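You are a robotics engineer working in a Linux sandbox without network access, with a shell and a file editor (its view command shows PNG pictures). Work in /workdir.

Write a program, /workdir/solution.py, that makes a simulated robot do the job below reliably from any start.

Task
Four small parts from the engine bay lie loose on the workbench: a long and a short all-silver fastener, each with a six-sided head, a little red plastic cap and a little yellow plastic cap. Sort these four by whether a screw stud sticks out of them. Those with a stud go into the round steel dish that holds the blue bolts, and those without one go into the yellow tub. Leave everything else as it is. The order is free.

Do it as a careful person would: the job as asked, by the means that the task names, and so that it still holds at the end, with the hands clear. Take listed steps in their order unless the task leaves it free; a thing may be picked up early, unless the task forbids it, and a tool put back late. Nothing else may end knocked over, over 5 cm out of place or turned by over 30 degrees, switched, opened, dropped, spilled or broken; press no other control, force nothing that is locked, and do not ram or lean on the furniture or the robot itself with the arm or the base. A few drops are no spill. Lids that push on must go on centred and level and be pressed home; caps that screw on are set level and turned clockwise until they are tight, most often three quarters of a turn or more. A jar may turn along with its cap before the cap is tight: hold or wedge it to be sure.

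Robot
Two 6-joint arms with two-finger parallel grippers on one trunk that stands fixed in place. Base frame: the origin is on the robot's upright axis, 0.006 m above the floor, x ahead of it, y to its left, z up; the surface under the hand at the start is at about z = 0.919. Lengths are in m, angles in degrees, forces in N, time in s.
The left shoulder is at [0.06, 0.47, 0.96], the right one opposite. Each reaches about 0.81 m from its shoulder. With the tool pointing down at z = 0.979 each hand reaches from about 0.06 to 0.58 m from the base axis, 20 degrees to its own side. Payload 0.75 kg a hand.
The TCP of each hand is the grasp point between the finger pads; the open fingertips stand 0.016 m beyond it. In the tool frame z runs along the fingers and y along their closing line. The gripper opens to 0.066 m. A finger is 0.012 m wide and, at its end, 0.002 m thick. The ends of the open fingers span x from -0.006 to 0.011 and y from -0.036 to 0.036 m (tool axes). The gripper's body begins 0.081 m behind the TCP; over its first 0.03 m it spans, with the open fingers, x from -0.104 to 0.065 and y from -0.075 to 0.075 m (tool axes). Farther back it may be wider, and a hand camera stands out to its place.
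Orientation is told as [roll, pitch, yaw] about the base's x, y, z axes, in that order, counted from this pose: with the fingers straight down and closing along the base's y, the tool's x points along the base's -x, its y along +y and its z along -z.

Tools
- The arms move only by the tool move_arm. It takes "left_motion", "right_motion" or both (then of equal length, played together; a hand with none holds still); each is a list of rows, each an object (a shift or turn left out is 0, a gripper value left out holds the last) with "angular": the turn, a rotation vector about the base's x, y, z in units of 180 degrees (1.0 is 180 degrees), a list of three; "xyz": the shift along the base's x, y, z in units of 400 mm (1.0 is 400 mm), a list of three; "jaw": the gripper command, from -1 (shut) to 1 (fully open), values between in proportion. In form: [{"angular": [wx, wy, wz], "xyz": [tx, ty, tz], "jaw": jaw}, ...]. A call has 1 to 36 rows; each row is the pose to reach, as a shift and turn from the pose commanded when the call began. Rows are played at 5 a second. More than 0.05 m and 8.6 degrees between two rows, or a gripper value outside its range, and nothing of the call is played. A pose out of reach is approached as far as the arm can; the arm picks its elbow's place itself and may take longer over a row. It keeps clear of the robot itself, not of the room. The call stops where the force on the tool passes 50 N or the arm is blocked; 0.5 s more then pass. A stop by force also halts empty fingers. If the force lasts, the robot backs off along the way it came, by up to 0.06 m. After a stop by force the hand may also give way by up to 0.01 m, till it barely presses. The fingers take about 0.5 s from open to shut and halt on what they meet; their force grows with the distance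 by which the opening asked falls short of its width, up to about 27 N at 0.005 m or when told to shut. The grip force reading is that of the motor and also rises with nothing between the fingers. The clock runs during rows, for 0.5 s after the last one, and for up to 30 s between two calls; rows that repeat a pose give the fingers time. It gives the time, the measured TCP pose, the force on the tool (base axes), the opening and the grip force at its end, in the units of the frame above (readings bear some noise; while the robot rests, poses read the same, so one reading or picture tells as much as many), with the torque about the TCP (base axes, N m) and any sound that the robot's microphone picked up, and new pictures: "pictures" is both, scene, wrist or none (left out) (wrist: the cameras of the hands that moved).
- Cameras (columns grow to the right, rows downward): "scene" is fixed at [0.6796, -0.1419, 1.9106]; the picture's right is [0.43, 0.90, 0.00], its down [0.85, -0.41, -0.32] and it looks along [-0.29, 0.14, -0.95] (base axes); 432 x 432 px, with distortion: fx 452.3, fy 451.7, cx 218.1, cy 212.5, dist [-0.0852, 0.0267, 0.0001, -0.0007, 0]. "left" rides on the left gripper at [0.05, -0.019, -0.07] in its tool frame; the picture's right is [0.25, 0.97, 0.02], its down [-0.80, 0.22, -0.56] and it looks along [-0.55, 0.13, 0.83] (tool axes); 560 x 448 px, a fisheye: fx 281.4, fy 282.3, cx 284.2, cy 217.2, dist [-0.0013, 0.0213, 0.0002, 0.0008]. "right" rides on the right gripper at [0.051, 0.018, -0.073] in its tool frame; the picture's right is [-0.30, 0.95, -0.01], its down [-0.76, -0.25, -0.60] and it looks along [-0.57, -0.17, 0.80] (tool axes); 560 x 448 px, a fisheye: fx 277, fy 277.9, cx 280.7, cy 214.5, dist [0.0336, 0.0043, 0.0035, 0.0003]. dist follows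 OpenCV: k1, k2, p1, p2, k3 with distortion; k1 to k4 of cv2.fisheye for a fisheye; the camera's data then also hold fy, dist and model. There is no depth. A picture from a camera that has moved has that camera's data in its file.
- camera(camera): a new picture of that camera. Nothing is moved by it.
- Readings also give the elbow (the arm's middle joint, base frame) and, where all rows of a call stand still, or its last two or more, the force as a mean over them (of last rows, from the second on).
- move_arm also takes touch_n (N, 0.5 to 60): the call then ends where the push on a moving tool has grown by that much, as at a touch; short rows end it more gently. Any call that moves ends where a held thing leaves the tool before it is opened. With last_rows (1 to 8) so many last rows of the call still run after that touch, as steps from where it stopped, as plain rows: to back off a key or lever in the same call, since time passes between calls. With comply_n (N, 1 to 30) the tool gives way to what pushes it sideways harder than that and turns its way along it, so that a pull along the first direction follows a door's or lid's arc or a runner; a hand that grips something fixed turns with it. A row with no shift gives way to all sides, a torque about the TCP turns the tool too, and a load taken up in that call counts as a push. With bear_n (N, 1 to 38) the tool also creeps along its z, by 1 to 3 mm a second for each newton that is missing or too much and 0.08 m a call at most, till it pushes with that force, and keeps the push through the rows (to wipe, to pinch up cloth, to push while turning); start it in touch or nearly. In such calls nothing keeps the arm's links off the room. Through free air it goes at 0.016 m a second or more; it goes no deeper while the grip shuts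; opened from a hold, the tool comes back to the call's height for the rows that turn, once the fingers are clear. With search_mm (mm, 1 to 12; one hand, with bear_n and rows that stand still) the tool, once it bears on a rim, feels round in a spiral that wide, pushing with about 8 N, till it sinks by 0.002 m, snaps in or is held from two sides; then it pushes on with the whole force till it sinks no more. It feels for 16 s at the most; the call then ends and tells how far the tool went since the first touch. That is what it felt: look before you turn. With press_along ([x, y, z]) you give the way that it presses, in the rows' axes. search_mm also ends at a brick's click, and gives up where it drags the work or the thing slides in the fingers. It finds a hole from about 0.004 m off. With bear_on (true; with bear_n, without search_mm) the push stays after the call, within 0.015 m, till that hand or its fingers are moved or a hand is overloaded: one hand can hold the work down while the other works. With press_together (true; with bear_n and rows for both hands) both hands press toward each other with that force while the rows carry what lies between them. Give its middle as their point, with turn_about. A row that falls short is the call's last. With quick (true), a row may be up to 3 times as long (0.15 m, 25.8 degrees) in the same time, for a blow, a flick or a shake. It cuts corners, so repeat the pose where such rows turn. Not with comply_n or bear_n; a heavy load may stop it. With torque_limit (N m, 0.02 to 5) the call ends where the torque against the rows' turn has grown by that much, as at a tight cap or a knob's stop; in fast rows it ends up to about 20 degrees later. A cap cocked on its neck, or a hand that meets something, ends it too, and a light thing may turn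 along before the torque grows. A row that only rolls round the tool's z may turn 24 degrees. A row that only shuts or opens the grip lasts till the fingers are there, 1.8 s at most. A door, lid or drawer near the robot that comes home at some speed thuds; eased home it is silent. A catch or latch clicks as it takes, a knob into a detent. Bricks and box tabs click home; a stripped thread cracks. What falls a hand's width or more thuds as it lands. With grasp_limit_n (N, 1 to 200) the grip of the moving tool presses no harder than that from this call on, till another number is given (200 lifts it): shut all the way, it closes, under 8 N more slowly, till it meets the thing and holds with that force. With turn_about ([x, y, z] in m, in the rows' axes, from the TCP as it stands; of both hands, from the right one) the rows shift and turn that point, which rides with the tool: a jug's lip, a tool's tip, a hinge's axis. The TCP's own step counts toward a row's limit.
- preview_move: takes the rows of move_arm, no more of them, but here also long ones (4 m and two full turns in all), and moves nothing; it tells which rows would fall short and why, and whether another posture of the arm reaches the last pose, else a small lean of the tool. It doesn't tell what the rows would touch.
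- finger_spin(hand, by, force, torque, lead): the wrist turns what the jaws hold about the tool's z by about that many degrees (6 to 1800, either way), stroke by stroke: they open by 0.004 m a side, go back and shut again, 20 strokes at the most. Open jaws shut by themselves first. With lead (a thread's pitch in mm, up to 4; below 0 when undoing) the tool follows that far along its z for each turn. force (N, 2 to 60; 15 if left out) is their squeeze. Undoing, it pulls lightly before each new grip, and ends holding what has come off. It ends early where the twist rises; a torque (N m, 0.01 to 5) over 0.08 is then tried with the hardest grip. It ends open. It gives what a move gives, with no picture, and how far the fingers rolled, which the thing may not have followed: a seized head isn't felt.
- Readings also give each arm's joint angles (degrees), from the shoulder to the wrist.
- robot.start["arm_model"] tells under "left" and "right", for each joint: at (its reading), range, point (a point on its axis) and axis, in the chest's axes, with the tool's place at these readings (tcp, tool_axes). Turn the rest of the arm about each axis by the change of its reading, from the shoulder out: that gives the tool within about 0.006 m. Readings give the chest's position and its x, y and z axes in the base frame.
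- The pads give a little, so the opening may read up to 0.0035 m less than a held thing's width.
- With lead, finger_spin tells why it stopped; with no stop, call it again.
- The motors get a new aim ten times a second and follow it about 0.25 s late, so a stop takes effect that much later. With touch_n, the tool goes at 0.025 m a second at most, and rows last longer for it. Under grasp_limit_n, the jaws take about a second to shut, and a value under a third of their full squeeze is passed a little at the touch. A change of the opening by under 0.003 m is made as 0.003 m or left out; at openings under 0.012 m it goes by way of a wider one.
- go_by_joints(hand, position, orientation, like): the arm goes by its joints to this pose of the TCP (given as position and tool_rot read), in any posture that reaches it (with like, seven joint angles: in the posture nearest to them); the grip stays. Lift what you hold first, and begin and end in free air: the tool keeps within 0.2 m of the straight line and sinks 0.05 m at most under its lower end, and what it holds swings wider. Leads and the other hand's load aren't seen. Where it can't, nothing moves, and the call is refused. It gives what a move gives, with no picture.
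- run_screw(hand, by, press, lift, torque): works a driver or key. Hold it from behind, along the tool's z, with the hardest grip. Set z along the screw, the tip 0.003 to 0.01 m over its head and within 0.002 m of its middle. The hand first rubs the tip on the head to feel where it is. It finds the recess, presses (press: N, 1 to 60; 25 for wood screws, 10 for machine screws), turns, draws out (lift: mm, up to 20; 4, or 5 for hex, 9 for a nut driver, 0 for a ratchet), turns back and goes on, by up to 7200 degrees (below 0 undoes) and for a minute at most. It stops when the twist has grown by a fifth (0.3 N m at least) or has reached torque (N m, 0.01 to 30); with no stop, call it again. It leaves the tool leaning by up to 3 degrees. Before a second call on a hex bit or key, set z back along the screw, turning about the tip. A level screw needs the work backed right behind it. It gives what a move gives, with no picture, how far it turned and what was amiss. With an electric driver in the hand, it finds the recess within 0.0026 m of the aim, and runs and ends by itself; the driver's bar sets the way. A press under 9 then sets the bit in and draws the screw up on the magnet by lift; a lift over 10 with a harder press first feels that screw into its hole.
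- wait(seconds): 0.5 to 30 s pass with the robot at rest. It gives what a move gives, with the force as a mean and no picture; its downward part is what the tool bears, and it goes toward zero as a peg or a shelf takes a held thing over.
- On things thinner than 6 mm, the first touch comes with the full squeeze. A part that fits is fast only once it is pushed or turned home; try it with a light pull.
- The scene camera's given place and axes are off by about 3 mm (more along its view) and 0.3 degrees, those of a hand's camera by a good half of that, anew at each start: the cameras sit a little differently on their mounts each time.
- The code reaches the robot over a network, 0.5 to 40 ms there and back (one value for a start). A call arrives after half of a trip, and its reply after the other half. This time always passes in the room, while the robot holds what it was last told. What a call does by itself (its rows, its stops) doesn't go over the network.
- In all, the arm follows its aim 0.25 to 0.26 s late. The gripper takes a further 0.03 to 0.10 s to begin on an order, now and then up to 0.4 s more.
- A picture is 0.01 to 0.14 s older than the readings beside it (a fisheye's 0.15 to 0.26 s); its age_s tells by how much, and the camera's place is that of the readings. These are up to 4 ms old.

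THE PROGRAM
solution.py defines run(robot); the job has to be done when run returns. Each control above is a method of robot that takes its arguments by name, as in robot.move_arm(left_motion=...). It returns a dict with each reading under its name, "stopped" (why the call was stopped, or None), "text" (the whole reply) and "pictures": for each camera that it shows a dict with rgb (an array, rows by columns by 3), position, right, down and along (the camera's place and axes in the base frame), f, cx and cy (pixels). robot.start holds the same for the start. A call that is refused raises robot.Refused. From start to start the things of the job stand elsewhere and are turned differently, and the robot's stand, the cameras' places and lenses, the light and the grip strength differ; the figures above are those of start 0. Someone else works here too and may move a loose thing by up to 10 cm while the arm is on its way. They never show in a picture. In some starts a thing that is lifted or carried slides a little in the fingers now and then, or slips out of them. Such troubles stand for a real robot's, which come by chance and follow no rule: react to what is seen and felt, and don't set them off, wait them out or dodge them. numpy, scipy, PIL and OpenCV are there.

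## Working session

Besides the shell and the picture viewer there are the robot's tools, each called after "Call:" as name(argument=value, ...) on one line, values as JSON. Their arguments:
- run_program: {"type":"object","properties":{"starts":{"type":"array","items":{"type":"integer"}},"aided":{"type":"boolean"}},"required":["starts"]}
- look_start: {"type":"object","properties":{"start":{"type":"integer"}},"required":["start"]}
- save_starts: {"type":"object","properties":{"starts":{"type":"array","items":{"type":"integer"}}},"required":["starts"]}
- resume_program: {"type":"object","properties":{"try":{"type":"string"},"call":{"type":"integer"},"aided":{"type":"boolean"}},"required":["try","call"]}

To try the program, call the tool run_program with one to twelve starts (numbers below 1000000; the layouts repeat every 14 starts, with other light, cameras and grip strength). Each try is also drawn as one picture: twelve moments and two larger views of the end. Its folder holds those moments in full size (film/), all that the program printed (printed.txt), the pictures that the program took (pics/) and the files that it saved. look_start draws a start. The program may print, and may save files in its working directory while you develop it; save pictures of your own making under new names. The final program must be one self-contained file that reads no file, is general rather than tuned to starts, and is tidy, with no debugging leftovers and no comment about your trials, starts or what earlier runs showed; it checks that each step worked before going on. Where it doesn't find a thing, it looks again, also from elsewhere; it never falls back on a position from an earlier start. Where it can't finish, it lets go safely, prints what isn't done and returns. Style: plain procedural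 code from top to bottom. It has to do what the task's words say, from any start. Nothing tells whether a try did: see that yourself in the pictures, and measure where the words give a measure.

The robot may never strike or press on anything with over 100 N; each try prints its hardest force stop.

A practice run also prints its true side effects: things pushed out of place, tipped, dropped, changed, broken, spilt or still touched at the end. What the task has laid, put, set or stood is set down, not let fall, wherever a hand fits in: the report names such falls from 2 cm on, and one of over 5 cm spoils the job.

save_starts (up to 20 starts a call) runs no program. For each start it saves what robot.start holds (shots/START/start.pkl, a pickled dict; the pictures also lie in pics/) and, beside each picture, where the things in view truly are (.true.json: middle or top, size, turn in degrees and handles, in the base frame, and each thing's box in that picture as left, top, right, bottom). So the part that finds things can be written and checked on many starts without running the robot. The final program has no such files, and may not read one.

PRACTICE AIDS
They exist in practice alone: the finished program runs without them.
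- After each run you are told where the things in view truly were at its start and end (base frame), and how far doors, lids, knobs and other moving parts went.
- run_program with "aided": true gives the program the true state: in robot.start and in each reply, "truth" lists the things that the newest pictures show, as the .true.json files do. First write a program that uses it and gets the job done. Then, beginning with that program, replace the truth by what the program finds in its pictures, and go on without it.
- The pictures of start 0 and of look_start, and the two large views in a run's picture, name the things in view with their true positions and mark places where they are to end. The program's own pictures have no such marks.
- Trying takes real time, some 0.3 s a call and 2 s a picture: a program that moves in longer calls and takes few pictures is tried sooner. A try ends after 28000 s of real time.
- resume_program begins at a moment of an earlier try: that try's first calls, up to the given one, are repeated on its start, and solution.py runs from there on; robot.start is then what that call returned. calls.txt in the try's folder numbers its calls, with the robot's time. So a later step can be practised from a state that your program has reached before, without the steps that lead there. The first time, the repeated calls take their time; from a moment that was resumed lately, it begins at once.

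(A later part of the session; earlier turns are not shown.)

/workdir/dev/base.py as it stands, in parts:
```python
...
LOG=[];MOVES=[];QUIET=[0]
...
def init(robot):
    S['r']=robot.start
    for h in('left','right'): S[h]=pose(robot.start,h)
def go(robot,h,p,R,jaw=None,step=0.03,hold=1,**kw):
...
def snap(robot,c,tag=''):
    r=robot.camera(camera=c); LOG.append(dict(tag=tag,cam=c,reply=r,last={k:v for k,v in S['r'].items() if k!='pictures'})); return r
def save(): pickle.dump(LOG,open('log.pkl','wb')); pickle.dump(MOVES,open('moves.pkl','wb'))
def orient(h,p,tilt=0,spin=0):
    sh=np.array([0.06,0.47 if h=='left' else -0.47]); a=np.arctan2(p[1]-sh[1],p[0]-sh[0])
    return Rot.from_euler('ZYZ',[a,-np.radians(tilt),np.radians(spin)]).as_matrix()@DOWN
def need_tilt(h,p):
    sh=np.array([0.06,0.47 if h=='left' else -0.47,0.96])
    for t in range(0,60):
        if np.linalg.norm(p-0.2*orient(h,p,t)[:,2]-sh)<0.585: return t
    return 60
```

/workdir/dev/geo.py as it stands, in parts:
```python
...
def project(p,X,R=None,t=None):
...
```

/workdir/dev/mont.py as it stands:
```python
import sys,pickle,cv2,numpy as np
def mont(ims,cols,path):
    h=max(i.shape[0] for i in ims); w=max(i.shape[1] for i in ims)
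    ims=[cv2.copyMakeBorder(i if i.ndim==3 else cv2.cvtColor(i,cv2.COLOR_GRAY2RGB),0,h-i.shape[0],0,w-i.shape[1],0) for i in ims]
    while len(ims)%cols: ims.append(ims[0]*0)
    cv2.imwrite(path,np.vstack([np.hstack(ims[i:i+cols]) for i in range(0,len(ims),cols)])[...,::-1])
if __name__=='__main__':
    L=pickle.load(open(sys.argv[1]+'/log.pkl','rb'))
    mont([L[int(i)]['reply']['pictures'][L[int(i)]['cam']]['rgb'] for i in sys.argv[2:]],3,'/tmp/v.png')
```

Call:
run_program(starts=[0,14], aided=true)

```text
start 0: the program ran to its end; ended at 155 s after 171 calls; force stops 0; side effects: none; picture: runs/003_start0/film.png
truly, at the start (base frame, m): long flange bolt middle [0.37, 0.033, 0.926], turned 169.0 degrees; steel bolt dish middle [0.532, -0.192, 0.938], turned 70.0 degrees; flange bolt middle [0.426, -0.174, 0.924], turned -126.0 degrees; red blanking cap middle [0.508, -0.072, 0.927], turned 155.0 degrees; yellow bolt tub middle [0.449, 0.266, 0.948], turned -120.0 degrees; yellow blanking cap middle [0.401, 0.107, 0.926], turned 99.0 degrees; blue wing bolt middle [0.497, -0.181, 0.931], turned 70.0 degrees; blue wing bolt middle [0.519, -0.193, 0.931], turned 70.0 degrees; blue wing bolt middle [0.543, -0.198, 0.931], turned 70.0 degrees; blue wing bolt middle [0.564, -0.21, 0.931], turned 70.0 degrees; relay tester key middle [0.629, 0.224, 0.951], slid to -0.0 (shut 0.0, open 0.002); brake fluid test pen middle [0.619, 0.029, 0.93], turned -89.0 degrees
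truly, at the end (base frame, m): long flange bolt middle [0.37, 0.033, 0.926], turned 169.0 degrees; steel bolt dish middle [0.532, -0.192, 0.938], turned 70.0 degrees; flange bolt middle [0.426, -0.174, 0.924], turned -126.0 degrees; red blanking cap middle [0.508, -0.072, 0.927], turned 155.0 degrees; yellow bolt tub middle [0.449, 0.266, 0.948], turned -120.0 degrees; yellow blanking cap middle [0.401, 0.107, 0.926], turned 99.0 degrees; blue wing bolt middle [0.497, -0.181, 0.931], turned 70.0 degrees; blue wing bolt middle [0.519, -0.193, 0.931], turned 70.0 degrees; blue wing bolt middle [0.543, -0.198, 0.931], turned 70.0 degrees; blue wing bolt middle [0.564, -0.21, 0.931], turned 70.0 degrees; brake fluid test pen middle [0.619, 0.029, 0.93], turned -89.0 degrees; test pen key middle [0.617, 0.094, 0.94], slid to -0.0 (shut 0.0, open 0.002); black charger clamp middle [0.676, -0.172, 0.928], turned -101.0 degrees; brass hose union middle [0.701, 0.034, 0.932], turned -107.0 degrees; fuse tester key middle [0.645, 0.351, 0.951], slid to -0.0 (shut 0.0, open 0.002); relay tester key middle [0.629, 0.224, 0.951], slid to -0.0 (shut 0.0, open 0.002)
truly, parts that move: relay tester key slides from 0 (shut) to 2 (open) mm: -0 at the start, -0 to -0 on the way, -0 at the end; fuse tester key slides from 0 (shut) to 2 (open) mm: -0 at the start, -0 to -0 on the way, -0 at the end; test pen key slides from 0 (shut) to 2 (open) mm: -0 at the start, -0 to -0 on the way, -0 at the end
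ne 143.0
right cmd [ 340. -100.  935.] err [-1.8 -3.4  6.5] [ 0.7  0.6 -0.1] F [1.6, 2.1, 5.9] gap 0.023 None 143.9
right cmd [ 340. -100.  933.] err [-2.4 -4.3  6. ] [ 0.6  0.7 -0.1] F [1.5, 2.4, 5.6] gap 0.023 None 144.8
right cmd [ 340. -100.  931.] err [-2.9 -5.1  5.3] [ 0.5  0.7 -0.1] F [2.1, 2.7, 5.8] gap 0.023 None 145.8
right cmd [ 340. -100.  929.] err [-2.7 -4.9  6.6] [ 0.6  0.7 -0.1] F [1.5, 1.3, 6.2] gap 0.023 None 146.7
right cmd [ 340. -100.  927.] err [-2.7 -4.4  6.6] [ 0.5  0.7 -0.1] F [-1.4, -1.3, 5.1] gap 0.023 None 147.6
right cmd [ 340. -100.  925.] err [-2.6 -4.3  8.6] [ 0.6  0.7 -0.2] F [0.7, 0.0, 8.3] gap 0.023 None 148.6
right cmd [ 340. -100. 1009.] err [ -2.   -3.6 -15.6] [-1.4  2.3  0.1] F [0.9, 1.1, -8.3] gap 0.023 None 149.9
right cmd [ 340. -100.  969.] err [-1.2 -4.2 -4.5] [-0.6  1.7 -0.1] F [9.2, 12.4, 2.9] gap 0.023 None 151.0
right cmd [ 340. -100.  919.] err [-1.9 -5.4 23.9] [ 0.2  1.1 -0.2] F [-7.6, -9.8, -4.0] gap 0.023 stopped in row 12 (right hand): the force on the tool changed by as much as was asked; the commanded pose now lies on the row's line, as far along as the tool got 154.0
   !! ["stopped in row 12 (right hand): the force on the tool changed by as much as was asked; the commanded pose now lies on the row's line, as far along as the tool got"] ['stopped', 'text', 'clock', "right joints allow a turn about the tool's z of", 'chest position', 'chest axes', 'stopped in row 12 (right hand)', 'truth', 'pictures']
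clock: 154.0
left_position: [0.3034, 0.3477, 1.1691]
left_tool_rot: [-0.9, 0.6, -26.9]
left_ft_force: [1.0, -0.3, 2.2]
left_moment: [0.12, 0.21, 0.03]
left_finger_gap: 0.066
left_grip_force: 0.1
left_joint angles: [26.0, -12.6, 0.0, 82.5, 0.9, 110.8, -0.6]
left_elbow: [0.0539, 0.473, 1.2659]
right_position: [0.3381, -0.1054, 0.9429]
right_tool_rot: [1.0, 0.5, 52.7]
right_ft_force: [-7.6, -9.8, -4.0]
right_moment: [0.21, -0.3, -0.01]
right_finger_gap: 0.023
right_grip_force: 0.0
right_joint angles: [52.3, 22.4, 0.0, 81.5, 1.0, 76.7, -0.7]
right_elbow: [0.1639, -0.336, 1.215]
right joints allow a turn about the tool's z of: [170.0, -170.0]
chest position: [-0.0, -0.0001, 0.9599]
chest axes: [[1.0, 0.0, 0.0], [0.0, 1.0, 0.0], [0.0, 0.0, 1.0]]
stopped in row 12 (right hand): the force on the tool changed by as much as was asked; the commanded pose now lies on the row's line, as far along as the tool got
right cmd [ 340. -100.  969.] err [-1.2 -3.1 13.9] [-1.  2. -0.] F [-0.9, -1.5, -8.1] gap 0.023 None 155.1

start 14: the program ran to its end; ended at 153 s after 171 calls; force stops 0; side effects: none; picture: runs/003_start14/film.png
truly, at the start (base frame, m): long flange bolt middle [0.37, 0.033, 0.926], turned 169.0 degrees; steel bolt dish middle [0.532, -0.192, 0.938], turned 70.0 degrees; flange bolt middle [0.426, -0.174, 0.924], turned -126.0 degrees; red blanking cap middle [0.508, -0.072, 0.927], turned 155.0 degrees; yellow bolt tub middle [0.449, 0.266, 0.948], turned -120.0 degrees; yellow blanking cap middle [0.401, 0.107, 0.926], turned 99.0 degrees; blue wing bolt middle [0.497, -0.181, 0.931], turned 70.0 degrees; blue wing bolt middle [0.519, -0.193, 0.931], turned 70.0 degrees; blue wing bolt middle [0.543, -0.198, 0.931], turned 70.0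 degrees; blue wing bolt middle [0.564, -0.21, 0.931], turned 70.0 degrees; test pen key middle [0.617, 0.094, 0.94], slid to -0.0 (shut 0.0, open 0.002); brake fluid test pen middle [0.619, 0.029, 0.93], turned -89.0 degrees; relay tester key middle [0.629, 0.224, 0.951], slid to -0.0 (shut 0.0, open 0.002)
truly, at the end (base frame, m): long flange bolt middle [0.37, 0.033, 0.926], turned 169.0 degrees; steel bolt dish middle [0.532, -0.192, 0.938], turned 70.0 degrees; flange bolt middle [0.426, -0.174, 0.924], turned -126.0 degrees; red blanking cap middle [0.508, -0.072, 0.927], turned 155.0 degrees; yellow bolt tub middle [0.449, 0.266, 0.948], turned -120.0 degrees; yellow blanking cap middle [0.401, 0.107, 0.926], turned 99.0 degrees; blue wing bolt middle [0.497, -0.181, 0.931], turned 70.0 degrees; blue wing bolt middle [0.519, -0.193, 0.931], turned 70.0 degrees; blue wing bolt middle [0.543, -0.198, 0.931], turned 70.0 degrees; blue wing bolt middle [0.564, -0.21, 0.931], turned 70.0 degrees; brake fluid test pen middle [0.619, 0.029, 0.93], turned -89.0 degrees; test pen key middle [0.617, 0.094, 0.94], slid to -0.0 (shut 0.0, open 0.002); black charger clamp middle [0.675, -0.17, 0.928], turned -94.0 degrees; brass hose union middle [0.701, 0.034, 0.932], turned -107.0 degrees; fuse tester key middle [0.645, 0.351, 0.951], slid to -0.0 (shut 0.0, open 0.002); new blue fifteen amp fuse middle [0.628, 0.446, 0.935], turned -89.0 degrees
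truly, parts that move: test pen key slides from 0 (shut) to 2 (open) mm: -0 at the start, -0 to -0 on the way, -0 at the end; relay tester key slides from 0 (shut) to 2 (open) mm: -0 at the start, -0 to -0 on the way, -0 at the end; fuse tester key slides from 0 (shut) to 2 (open) mm: -0 at the start, -0 to -0 on the way, -0 at the end
. -100.  935.] err [-1.8 -3.5  6.2] [ 0.8  0.8 -0.2] F [1.1, 2.5, 5.4] gap 0.0234 None 142.6
right cmd [ 340. -100.  933.] err [-1.9 -3.6  7. ] [ 0.8  0.6 -0.2] F [0.9, 1.5, 5.7] gap 0.0234 None 143.5
right cmd [ 340. -100.  931.] err [-1.8 -3.6  6.5] [ 0.8  0.6 -0.2] F [0.9, 1.5, 6.3] gap 0.0234 None 144.4
right cmd [ 340. -100.  929.] err [-1.7 -3.8  7. ] [ 0.8  0.6 -0.2] F [1.7, 1.2, 5.6] gap 0.0234 None 145.4
right cmd [ 340. -100.  927.] err [-1.8 -3.6  6.6] [ 0.8  0.6 -0.2] F [0.0, 0.9, 5.1] gap 0.0234 None 146.3
right cmd [ 340. -100.  925.] err [-1.6 -3.6  8.6] [ 0.9  0.6 -0.2] F [6.8, 8.3, 15.6] gap 0.0234 None 147.2
right cmd [ 340. -100. 1009.] err [ -1.7  -3.7 -15.7] [-1.2  2.3  0.1] F [0.0, 1.0, -8.0] gap 0.0234 None 148.5
right cmd [ 340. -100.  969.] err [-1.9 -4.3 -6.1] [-0.4  1.7 -0.1] F [9.1, 12.2, 2.8] gap 0.0234 None 149.6
right cmd [ 340. -100.  919.] err [-2.1 -5.  28.5] [ 0.1  1.2 -0.1] F [-8.6, -10.3, -4.5] gap 0.0234 stopped in row 11 (right hand): the force on the tool changed by as much as was asked; the commanded pose now lies on the row's line, as far along as the tool got 152.2
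   !! ["stopped in row 11 (right hand): the force on the tool changed by as much as was asked; the commanded pose now lies on the row's line, as far along as the tool got"] ['stopped', 'text', 'clock', "right joints allow a turn about the tool's z of", 'chest position', 'chest axes', 'stopped in row 11 (right hand)', 'truth', 'pictures']
clock: 152.2
left_position: [0.3031, 0.3496, 1.1697]
left_tool_rot: [-0.9, 0.7, -27.1]
left_ft_force: [-2.5, -0.4, -3.8]
left_moment: [-0.03, -0.32, 0.02]
left_finger_gap: 0.0659
left_grip_force: 0.0
left_joint angles: [25.7, -12.7, 0.0, 82.4, 1.0, 111.0, -1.1]
left_elbow: [0.0531, 0.4731, 1.2659]
right_position: [0.3379, -0.105, 0.9475]
right_tool_rot: [1.0, 0.6, 52.8]
right_ft_force: [-8.6, -10.3, -4.5]
right_moment: [0.25, -0.22, -0.07]
right_finger_gap: 0.0234
right_grip_force: 0.1
right_joint angles: [52.3, 22.2, 0.0, 80.8, 1.1, 77.6, -0.8]
right_elbow: [0.163, -0.337, 1.2151]
right joints allow a turn about the tool's z of: [170.0, -170.0]
chest position: [-0.0001, -0.0001, 0.9601]
chest axes: [[1.0, 0.0, 0.0], [0.0, 1.0, 0.0], [0.0, 0.0, 1.0]]
stopped in row 11 (right hand): the force on the tool changed by as much as was asked; the commanded pose now lies on the row's line, as far along as the tool got
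right cmd [ 340. -100.  969.] err [-1.2 -3.2 16.6] [-0.9  2.   0.1] F [-1.7, -1.7, -6.8] gap 0.0234 None 153.4
```

```bash
cd /workdir; cat > dev/kin.py <<'E'
import numpy as np,pickle
from scipy.spatial.transform import Rotation as Rot
DOWN=np.diag([-1.,1,-1])
J=[0,1,3,4,5,6]
def pose(r,h): return np.array(r[h+'_position']),Rot.from_euler('xyz',r[h+'_tool_rot'],degrees=True).as_matrix()@DOWN
def fk(m,q,chest):
    p=np.array(m['tcp']);R=np.array(m['tool_axes']).T
    for j,a in list(zip(J,q))[::-1]:
        T=Rot.from_rotvec(np.array(m['axis'][j])*np.radians(a-m['at'][j])).as_matrix()
        p=T@(p-m['point'][j])+m['point'][j];R=T@R
    return p+chest,R
def ik(m,p,R,q,chest):
    q=np.array(q,float)
    def e(q):
        a,A=fk(m,q,chest); return np.r_[a-p,Rot.from_matrix(A@R.T).as_rotvec()*0.2]
    for _ in range(6):
        r=e(q);Jm=np.array([(e(q+d*0.01)-r)/0.01 for d in np.eye(6)]).T
        q-=np.linalg.solve(Jm,r)
    return q
E
cat > /tmp/a.py <<'E'
import sys; sys.path.insert(0,'dev')
from kin import *
np.set_printoptions(precision=2,suppress=True,linewidth=200,floatmode='fixed',sign=' ')
d=pickle.load(open('shots/0/start.pkl','rb'));m=d['arm_model']['right'];ch=np.array(d['chest position'])
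M=[x for x in pickle.load(open('runs/003_start0/moves.pkl','rb')) if x['h']=='right']
prev=None
for i,x in enumerate(M):
    q=np.array(x['r']['right_joint angles'])[J]; p,R=pose(x['r'],'right')
    qa=ik(m,p,R,q,ch); qc=ik(m,x['p'],x['R'],q,ch)
    if prev is not None and (32<i<50 or 70<i<84 or 98<i<123): print(i,'dq',qa-prev,'c-a',qc-qa,np.abs(q-qa).max().round(2))
    prev=qa
E
python3 /tmp/a.py; python3 -c "
import pickle
L=pickle.load(open('runs/003_start14/log.pkl','rb'))
print([(i,l['cam'][0],l['tag']) for i,l in enumerate(L)][24:])"; grep '!!' runs/003_start0/printed.txt | cut -c1-200; python3 dev/mont.py runs/003_start14 25 26 27 28 29 30
```

```text
33 dq [ 2.86  2.28 -2.88 -1.09 -0.69  2.68] c-a [ 0.73  0.81 -1.36 -1.54 -0.67  0.76] 0.08
34 dq [-2.82 -1.60  3.76  2.21 -0.74 -1.72] c-a [ 0.48 -1.95 -0.22 -1.34 -0.57  0.72] 0.04
35 dq [-1.28 -1.79  2.37  0.67 -1.45 -4.13] c-a [ 0.51 -1.83  0.03 -1.21 -1.06  0.33] 0.11
36 dq [ 3.04 -0.05 -0.92 -1.61  0.45  5.93] c-a [ 0.78 -0.30 -1.60 -1.59  0.02  1.06] 0.07
37 dq [ 0.14  1.92 -5.79 -2.31  4.25 -1.17] c-a [ 0.81  0.90 -1.43 -1.58 -0.07  0.72] 0.06
38 dq [ 0.01  0.12 -0.48  0.98  0.06  1.78] c-a [ 0.55 -0.24 -0.41 -1.27 -1.05  0.78] 0.06
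39 dq [-2.56 -6.28 10.41  1.19 -5.14 -2.34] c-a [ 0.59 -2.22  0.84 -1.30 -1.40  0.88] 0.06
40 dq [ 0.94  4.68 -6.21  0.07  3.81  0.19] c-a [ 0.82  0.29 -0.47 -1.49 -0.60  0.90] 0.06
41 dq [-0.98  0.31 -3.94  0.22  1.37 -4.26] c-a [ 0.56  0.18 -0.17 -1.21 -0.95  0.59] 0.07
42 dq [-0.46 -1.17  6.13  0.38 -1.77  2.92] c-a [ 0.66 -2.15  0.81 -1.26 -1.44  1.34] 0.08
43 dq [ 1.30  0.30 -2.49 -0.56 -1.12 -1.56] c-a [ 0.81  0.85 -0.97 -1.65 -1.04  0.50] 0.1
44 dq [ 0.28  0.13  2.60 -0.33 -0.76  1.74] c-a [ 0.73 -0.85 -0.19 -1.43 -1.01  0.81] 0.04
45 dq [-0.27  0.38 -1.00  1.74  2.18 -0.63] c-a [ 0.58  0.41 -0.11 -1.20 -1.29  0.79] 0.14
46 dq [ 0.01 -0.05 -0.47 -1.54 -0.89  1.87] c-a [ 0.68 -0.85 -0.07 -1.58 -1.51  1.02] 0.07
47 dq [ 2.12  0.04 -2.91 -0.91  1.34  2.08] c-a [ 0.69  0.69 -0.70 -1.48 -0.77  0.78] 0.05
48 dq [ 2.84 -4.37 12.30 -1.33 -5.80  1.37] c-a [ 0.45 -1.60  0.43 -1.19 -1.46  0.72] 0.02
49 dq [-4.35  1.47 -7.31  1.69  2.37 -4.13] c-a [ 0.12  0.65 -0.55 -0.96 -1.08  0.23] 0.14
71 dq [ 1.72  0.49 -0.22 -1.24 -1.45  1.18] c-a [ 0.68  0.91 -1.48 -1.63 -0.38  0.86] 0.21
72 dq [ 1.45 -0.64  7.84 -0.00 -6.64  3.39] c-a [ 0.56 -1.21 -2.09 -1.03  0.68  0.87] 0.27
73 dq [-3.17 -3.27  3.07  1.03 -0.07 -4.78] c-a [ 0.26 -1.83 -0.71 -1.22  0.12  0.62] 0.1
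74 dq [ -0.05   6.04 -17.38   1.07  10.08   2.02] c-a [ 0.26  1.49 -3.02 -0.94  0.97  0.89] 0.29
75 dq [ 0.31 -1.81 10.00 -0.07 -6.10 -0.85] c-a [ 0.75 -2.17  0.03 -1.61 -0.60  0.39] 0.29
76 dq [ 0.01 -1.75  3.40 -0.83 -0.25 -0.08] c-a [ 0.48 -1.86 -0.86 -1.55  0.15  1.18] 0.06
77 dq [-1.37 -1.74  4.89  0.82 -2.96 -2.31] c-a [ 0.46 -1.43 -1.36 -1.13  0.16  0.62] 0.1
78 dq [ 0.69 -2.37  2.81 -2.73 -2.37  4.66] c-a [ 0.66 -1.49 -1.26 -1.51  0.22  1.11] 0.11
79 dq [ 0.40  0.06 -4.44  2.32  3.67 -1.28] c-a [ 0.68  1.16 -3.11 -1.15  1.17  0.63] 0.08
80 dq [-2.33 -4.28 10.46  2.10 -4.22 -2.82] c-a [ 0.32 -1.80 -0.49 -1.29 -0.34  0.66] 0.17
81 dq [ 1.70  0.90 -1.97 -2.07 -1.84 -0.46] c-a [ 0.54  1.07 -1.64 -1.63  0.00  0.54] 0.06
82 dq [ 0.57  1.28 -4.77 -0.36  2.37  0.76] c-a [ 0.59  0.92 -1.32 -1.25 -0.05  0.80] 0.31
83 dq [ 1.18 -0.10  0.19 -0.66  2.53  0.72] c-a [ 0.72 -0.01 -1.12 -1.63  0.15  1.20] 0.12
99 dq [-0.00  0.08  0.38  0.00 -0.36  0.09] c-a [ 0.39  1.23 -0.94 -0.91 -0.30  0.36] 0.09
100 dq [ 0.00  0.20  0.02 -0.00 -0.12 -0.10] c-a [ 0.39  1.10 -0.68 -0.91 -0.53  0.45] 0.09
101 dq [ 0.00 -0.03  0.27  0.00 -0.45 -0.00] c-a [ 0.38  1.20 -0.68 -0.91 -0.43  0.46] 0.09
102 dq [-0.02  0.13  0.06  0.00 -0.18 -0.03] c-a [ 0.41  1.15 -0.47 -0.91 -0.59  0.49] 0.12
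103 dq [ 0.03  0.12  0.14  0.00 -0.26  0.03] c-a [ 0.38  1.10 -0.33 -0.92 -0.67  0.46] 0.09
104 dq [-0.02  0.14  0.39  0.00 -0.52 -0.03] c-a [ 0.40  1.04 -0.46 -0.92 -0.49  0.49] 0.14
105 dq [-0.02  0.04  0.29  0.00 -0.23 -0.02] c-a [ 0.42  1.09 -0.49 -0.92 -0.61  0.51] 0.11
106 dq [ 0.01  0.03  0.16  0.00 -0.30  0.01] c-a [ 0.40  1.14 -0.39 -0.92 -0.65  0.50] 0.05
107 dq [-0.01  0.11  0.16  0.00 -0.27 -0.02] c-a [ 0.42  1.12 -0.30 -0.92 -0.72  0.52] 0.08
108 dq [-0.01  0.15  0.28  0.00 -0.42 -0.02] c-a [ 0.43  1.06 -0.32 -0.92 -0.64  0.54] 0.04
109 dq [-0.03  0.00  0.42  0.00 -0.43 -0.04] c-a [ 0.46  1.14 -0.50 -0.92 -0.55  0.57] 0.09
110 dq [ 0.02 -0.00  0.34  0.00 -0.34  0.02] c-a [ 0.43  1.24 -0.59 -0.92 -0.55  0.55] 0.1
111 dq [-0.01  0.06  0.17  0.00 -0.32 -0.02] c-a [ 0.45  1.28 -0.52 -0.93 -0.57  0.57] 0.08
112 dq [-0.01  0.06  0.37  0.00 -0.33 -0.01] c-a [ 0.45  1.31 -0.64 -0.93 -0.57  0.59] 0.05
113 dq [-0.01  0.10  0.27  0.00 -0.47 -0.02] c-a [ 0.47  1.31 -0.68 -0.93 -0.43  0.61] 0.06
114 dq [ 0.00  0.22  0.16  0.00 -0.38 -0.01] c-a [ 0.47  1.19 -0.61 -0.93 -0.38  0.62] 0.07
115 dq [-0.01 -0.02  0.52  0.00 -0.40 -0.02] c-a [ 0.48  1.31 -0.90 -0.93 -0.32  0.63] 0.08
116 dq [-0.01  0.03  0.49  0.00 -0.42 -0.02] c-a [ 0.49  1.38 -1.16 -0.93 -0.23  0.65] 0.1
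117 dq [-0.00  0.02  0.10  0.00 -0.22 -0.01] c-a [ 0.49  1.47 -1.04 -0.93 -0.34  0.66] 0.1
118 dq [ 0.04  0.25  0.00 -0.00 -0.15  0.04] c-a [ 0.45  1.33 -0.82 -0.93 -0.52  0.62] 0.07
119 dq [-0.00 -0.04  0.06  0.00 -0.13  0.10] c-a [ 0.46  1.48 -0.67 -0.94 -0.72  0.53] 0.03
120 dq [ -0.04  -0.07 -11.46   0.04  14.13  -0.11] c-a [ 0.49 -1.18 -1.18 -0.97 -0.14  0.64] 0.05
121 dq [-0.13 -0.00  5.54  0.02 -6.54 -0.04] c-a [ 0.62 -0.39 -0.28 -1.00 -0.84  0.68] 0.12
122 dq [-0.03 -0.08  4.32  0.03 -5.25 -0.02] c-a [ 0.65  1.98  1.56 -1.02 -4.05  0.71] 0.06
[(24, 'r', 'rand'), (25, 's', 'fingers'), (26, 'l', 'fingers'), (27, 'l', 'fingers'), (28, 's', 'fingers'), (29, 'l', 'fingers'), (30, 'l', 'fingers'), (31, 'r', 'touch'), (32, 'r', 'touch'), (33, 'r', 'touch'), (34, 'r', 'touch'), (35, 'r', 'touch'), (36, 'r', 'touch'), (37, 'r', 'touch'), (38, 'r', 'touch'), (39, 'r', 'touch')]
   !! ["stopped in row 12 (right hand): the force on the tool changed by as much as was asked; the commanded pose now lies on the row's line, as far along as the tool got"] ['stopped', 'text', 'clock'
```

View /tmp/v.png

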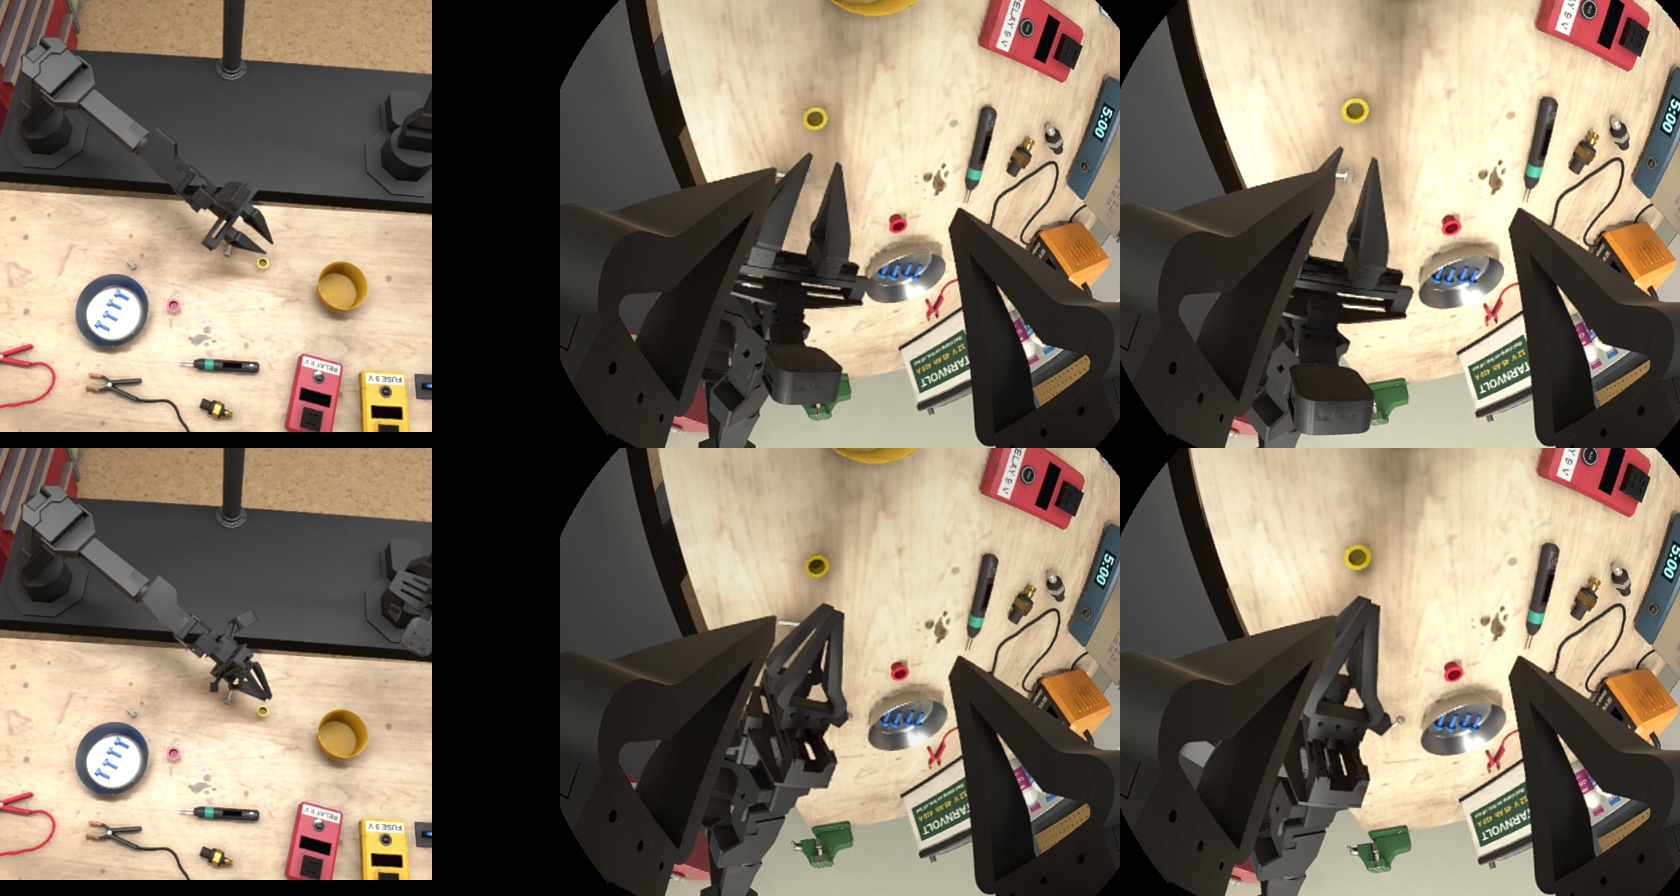

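```bash
cd /workdir; cat > /tmp/a.py <<'E'
import sys; sys.path.insert(0,'dev')
from kin import *
from geo import *
from mont import mont
np.set_printoptions(precision=2,suppress=True,linewidth=200,floatmode='fixed',sign=' ')
d=pickle.load(open('shots/0/start.pkl','rb'));m=d['arm_model']['right'];ch=np.array(d['chest position'])
M=[x for x in pickle.load(open('runs/003_start0/moves.pkl','rb')) if x['h']=='right']
prev=None;D=[]
for i,x in enumerate(M[:91]):
    q=np.array(x['r']['right_joint angles'])[J]; p,R=pose(x['r'],'right')
    qa=ik(m,p,R,q,ch); qc=ik(m,x['p'],x['R'],q,ch); qe=ik(m,x['p'],R,q,ch)
    if prev is not None: D.append(np.r_[qa-prev,qc-qa,qe-qa,(i-1)//30])
    prev=qa
D=np.array(D)
for j in range(6):
    s=np.abs(D[:,j])>0.5
    A=np.c_[np.eye(3)[D[:,18].astype(int)],np.sign(D[:,j]),D[:,12+j]][s]
    c,*_=np.linalg.lstsq(A,D[s,6+j],rcond=None); print(j,c,np.std(A@c-D[s,6+j]).round(3))
# carve
g=np.stack(np.meshgrid(np.arange(-40,60,1.),np.arange(-4,40,1.),np.arange(-70,24,1.),indexing='ij'),-1)/1000
votes=np.zeros(g.shape[:3])
views=[]
for l in pickle.load(open('runs/002_start0/log.pkl','rb'))[12:18]: views.append((l['reply']['pictures']['right'],l['last'],'right'))
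for i in range(20):
    d=pickle.load(open(f'shots/{i}/start.pkl','rb'))
    for h in('left','right'): views.append((d['pictures'][h],d,h))
mounts=[]
for pic,r,h in views:
    p,R=pose(r,h); mounts.append(np.r_[(pic['position']-p)@R*1000,pic['along']@R]*([1,1,1,1,1,1] if h=='right' else [1,-1,1,1,-1,1]))
    br=cv2.erode((pic['rgb'].max(2)>115).astype(np.uint8),np.ones((3,3)))
    for s in(1,-1):
        X=(g+[0,r[h+'_finger_gap']/2,0])*[1,s,1]
        u=np.round(project(pic,X@R.T+p)).astype(int); ok=(u[...,0]>=0)&(u[...,0]<560)&(u[...,1]>=0)&(u[...,1]<448)
        votes[ok]+=br[u[ok][:,1],u[ok][:,0]]*(1 if r[h+'_finger_gap']>0.06 else 8)
mounts=np.array(mounts);print(mounts.min(0),mounts.max(0))
occ=votes<12
for k in range(93,10,-4):
    P=g[:,:,k][occ[:,:,k]]*1000
    if len(P): print('z',P[0,2],'x',P[:,0].min(),P[:,0].max(),'u',P[:,1].min(),P[:,1].max())
L=pickle.load(open('runs/003_start14/log.pkl','rb'));ims=[]
for i,ax in((26,1),(25,1),(29,0),(28,0)):
    l=L[i];p,R=pose(l['last'],'right');pic=l['reply']['pictures'][l['cam']]
    a,b=np.meshgrid(np.arange(-200,200)/2000,np.arange(-260,100)/2000)
    u=project(pic,p+a[...,None]*R[:,ax]+b[...,None]*R[:,2]+(ax==0)*np.array([0,0,0.02])).astype(np.float32)
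    im=cv2.remap(pic['rgb'],u[...,0],u[...,1],cv2.INTER_CUBIC); im=(255*(im/255)**0.6).astype(np.uint8); im[::20,::2]=[255,0,0]; im[::2,::20]=[255,0,0]; ims.append(im)
mont(ims,4,'/tmp/v.png')
E
python3 /tmp/a.py
```

```text
0 [ 0.72  0.53  0.40  0.04  0.88] 0.09
1 [ 0.05 -0.61 -0.15  1.30 -0.04] 0.359
2 [ 0.13 -0.17 -1.65  0.62 -0.00] 0.604
3 [-1.23 -1.32 -1.27  0.21  0.83] 0.141
4 [-1.21 -0.97  0.32  0.31 -0.00] 0.388
5 [ 0.92  0.66  0.68  0.21  0.46] 0.227
[ 43.94   6.05 -76.53  -0.64  -0.21   0.75] [ 56.43  20.12 -68.95  -0.51  -0.08   0.85]
z 23.0 x -40.0 3.0 u 4.0 39.0
z 19.0 x -40.0 7.0 u 3.0 39.0
z 15.0 x -40.0 9.0 u 1.0 39.0
z 11.0 x -40.0 10.0 u 0.0 39.0
z 7.0 x -40.0 12.0 u -1.0 39.0
z 3.0 x -40.0 13.0 u -1.0 39.0
z -1.0 x -40.0 14.0 u -1.0 39.0
z -5.0 x -40.0 15.0 u -1.0 39.0
z -9.0 x -40.0 16.0 u -1.0 39.0
z -13.0 x -40.0 18.0 u -1.0 39.0
z -17.0 x -40.0 19.0 u -1.0 39.0
z -21.0 x -40.0 20.0 u -1.0 39.0
z -25.0 x -40.0 21.0 u -4.0 39.0
z -29.0 x -40.0 23.0 u -4.0 39.0
z -33.0 x -40.0 59.0 u -4.0 39.0
z -37.0 x -40.0 59.0 u -4.0 39.0
z -41.0 x -40.0 59.0 u -4.0 39.0
z -45.0 x -40.0 59.0 u -4.0 39.0
z -49.0 x -40.0 59.0 u -4.0 39.0
z -53.0 x -40.0 59.0 u -4.0 39.0
z -57.0 x -40.0 59.0 u -4.0 39.0
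```

View /tmp/v.png

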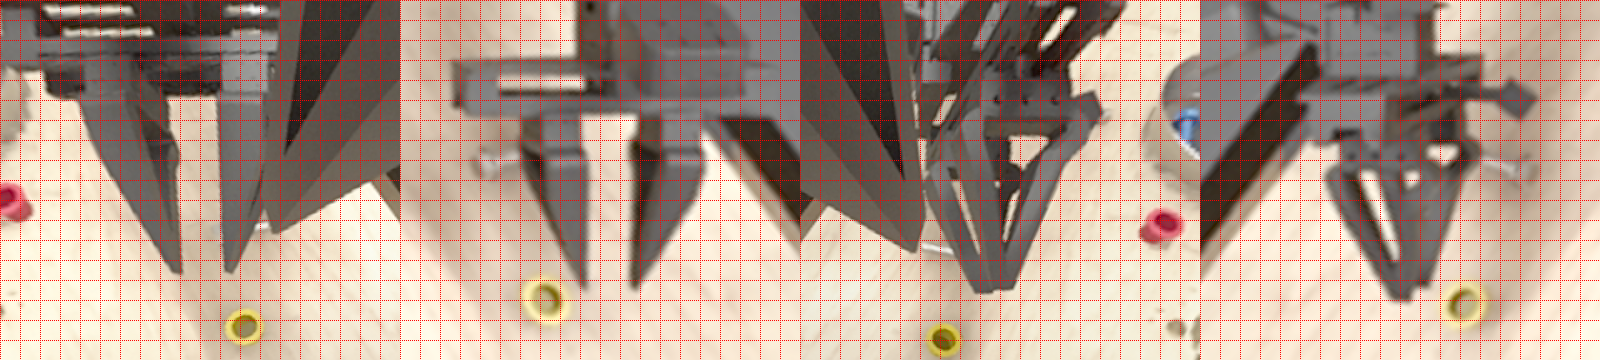

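```bash
cd /workdir; cat dev/base.py > solution.py; cat >> solution.py <<'E'
def run(robot):
    init(robot)
    T={t['name']:t for t in robot.start['truth']}
    H=T['steel bolt dish']['foot_top_z'][0]
    QUIET[0]=1
    park={'left':np.array([0.24,0.47,H+0.25]),'right':np.array([0.24,-0.47,H+0.25])}
    for h in park: go(robot,h,park[h],orient(h,park[h]))
    snap(robot,'scene'); snap(robot,'scene')
    rng=np.random.default_rng(int(H*1e4))
    for h in park:
        sh=np.array([0.06,park[h][1]])
        for n in ('flange bolt','long flange bolt','red blanking cap','yellow blanking cap','steel bolt dish','yellow bolt tub'):
            c=np.array(T[n]['centre']); c[2]=H
            d=np.linalg.norm(c[:2]-sh)
            if (c[1]*sh[1]<0) and not('flange' in n and d<0.66): continue
            zs=(0.14,0.09,0.05) if 'flange' in n else (0.13,0.06) if 'cap' in n else (0.15,0.11) if 'tub' in n else (0.14,0.09)
            near=min(np.linalg.norm(c[:2]-T[k]['centre'][:2]) for k in('yellow bolt tub',))
            sp=rng.uniform(-70,70) if d<0.6 else rng.uniform(-20,20)
            for k,z in enumerate(zs):
                if z<0.08 and near<0.11: continue
                p=c+[0,0,z]
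                if k==0: p[:2]-=(c[:2]-sh)/d*0.02
                R=orient(h,p,need_tilt(h,p),sp)
                go(robot,h,p,R,jaw=0.3 if z<0.08 else 1); snap(robot,h,n)
            go(robot,h,c+[0,0,0.14],orient(h,c,need_tilt(h,c+[0,0,0.14]),sp))
        go(robot,h,park[h],orient(h,park[h]))
    snap(robot,'scene')
    LOG[0]['start']=robot.start
    save()
E
```

```text
(no output)
```

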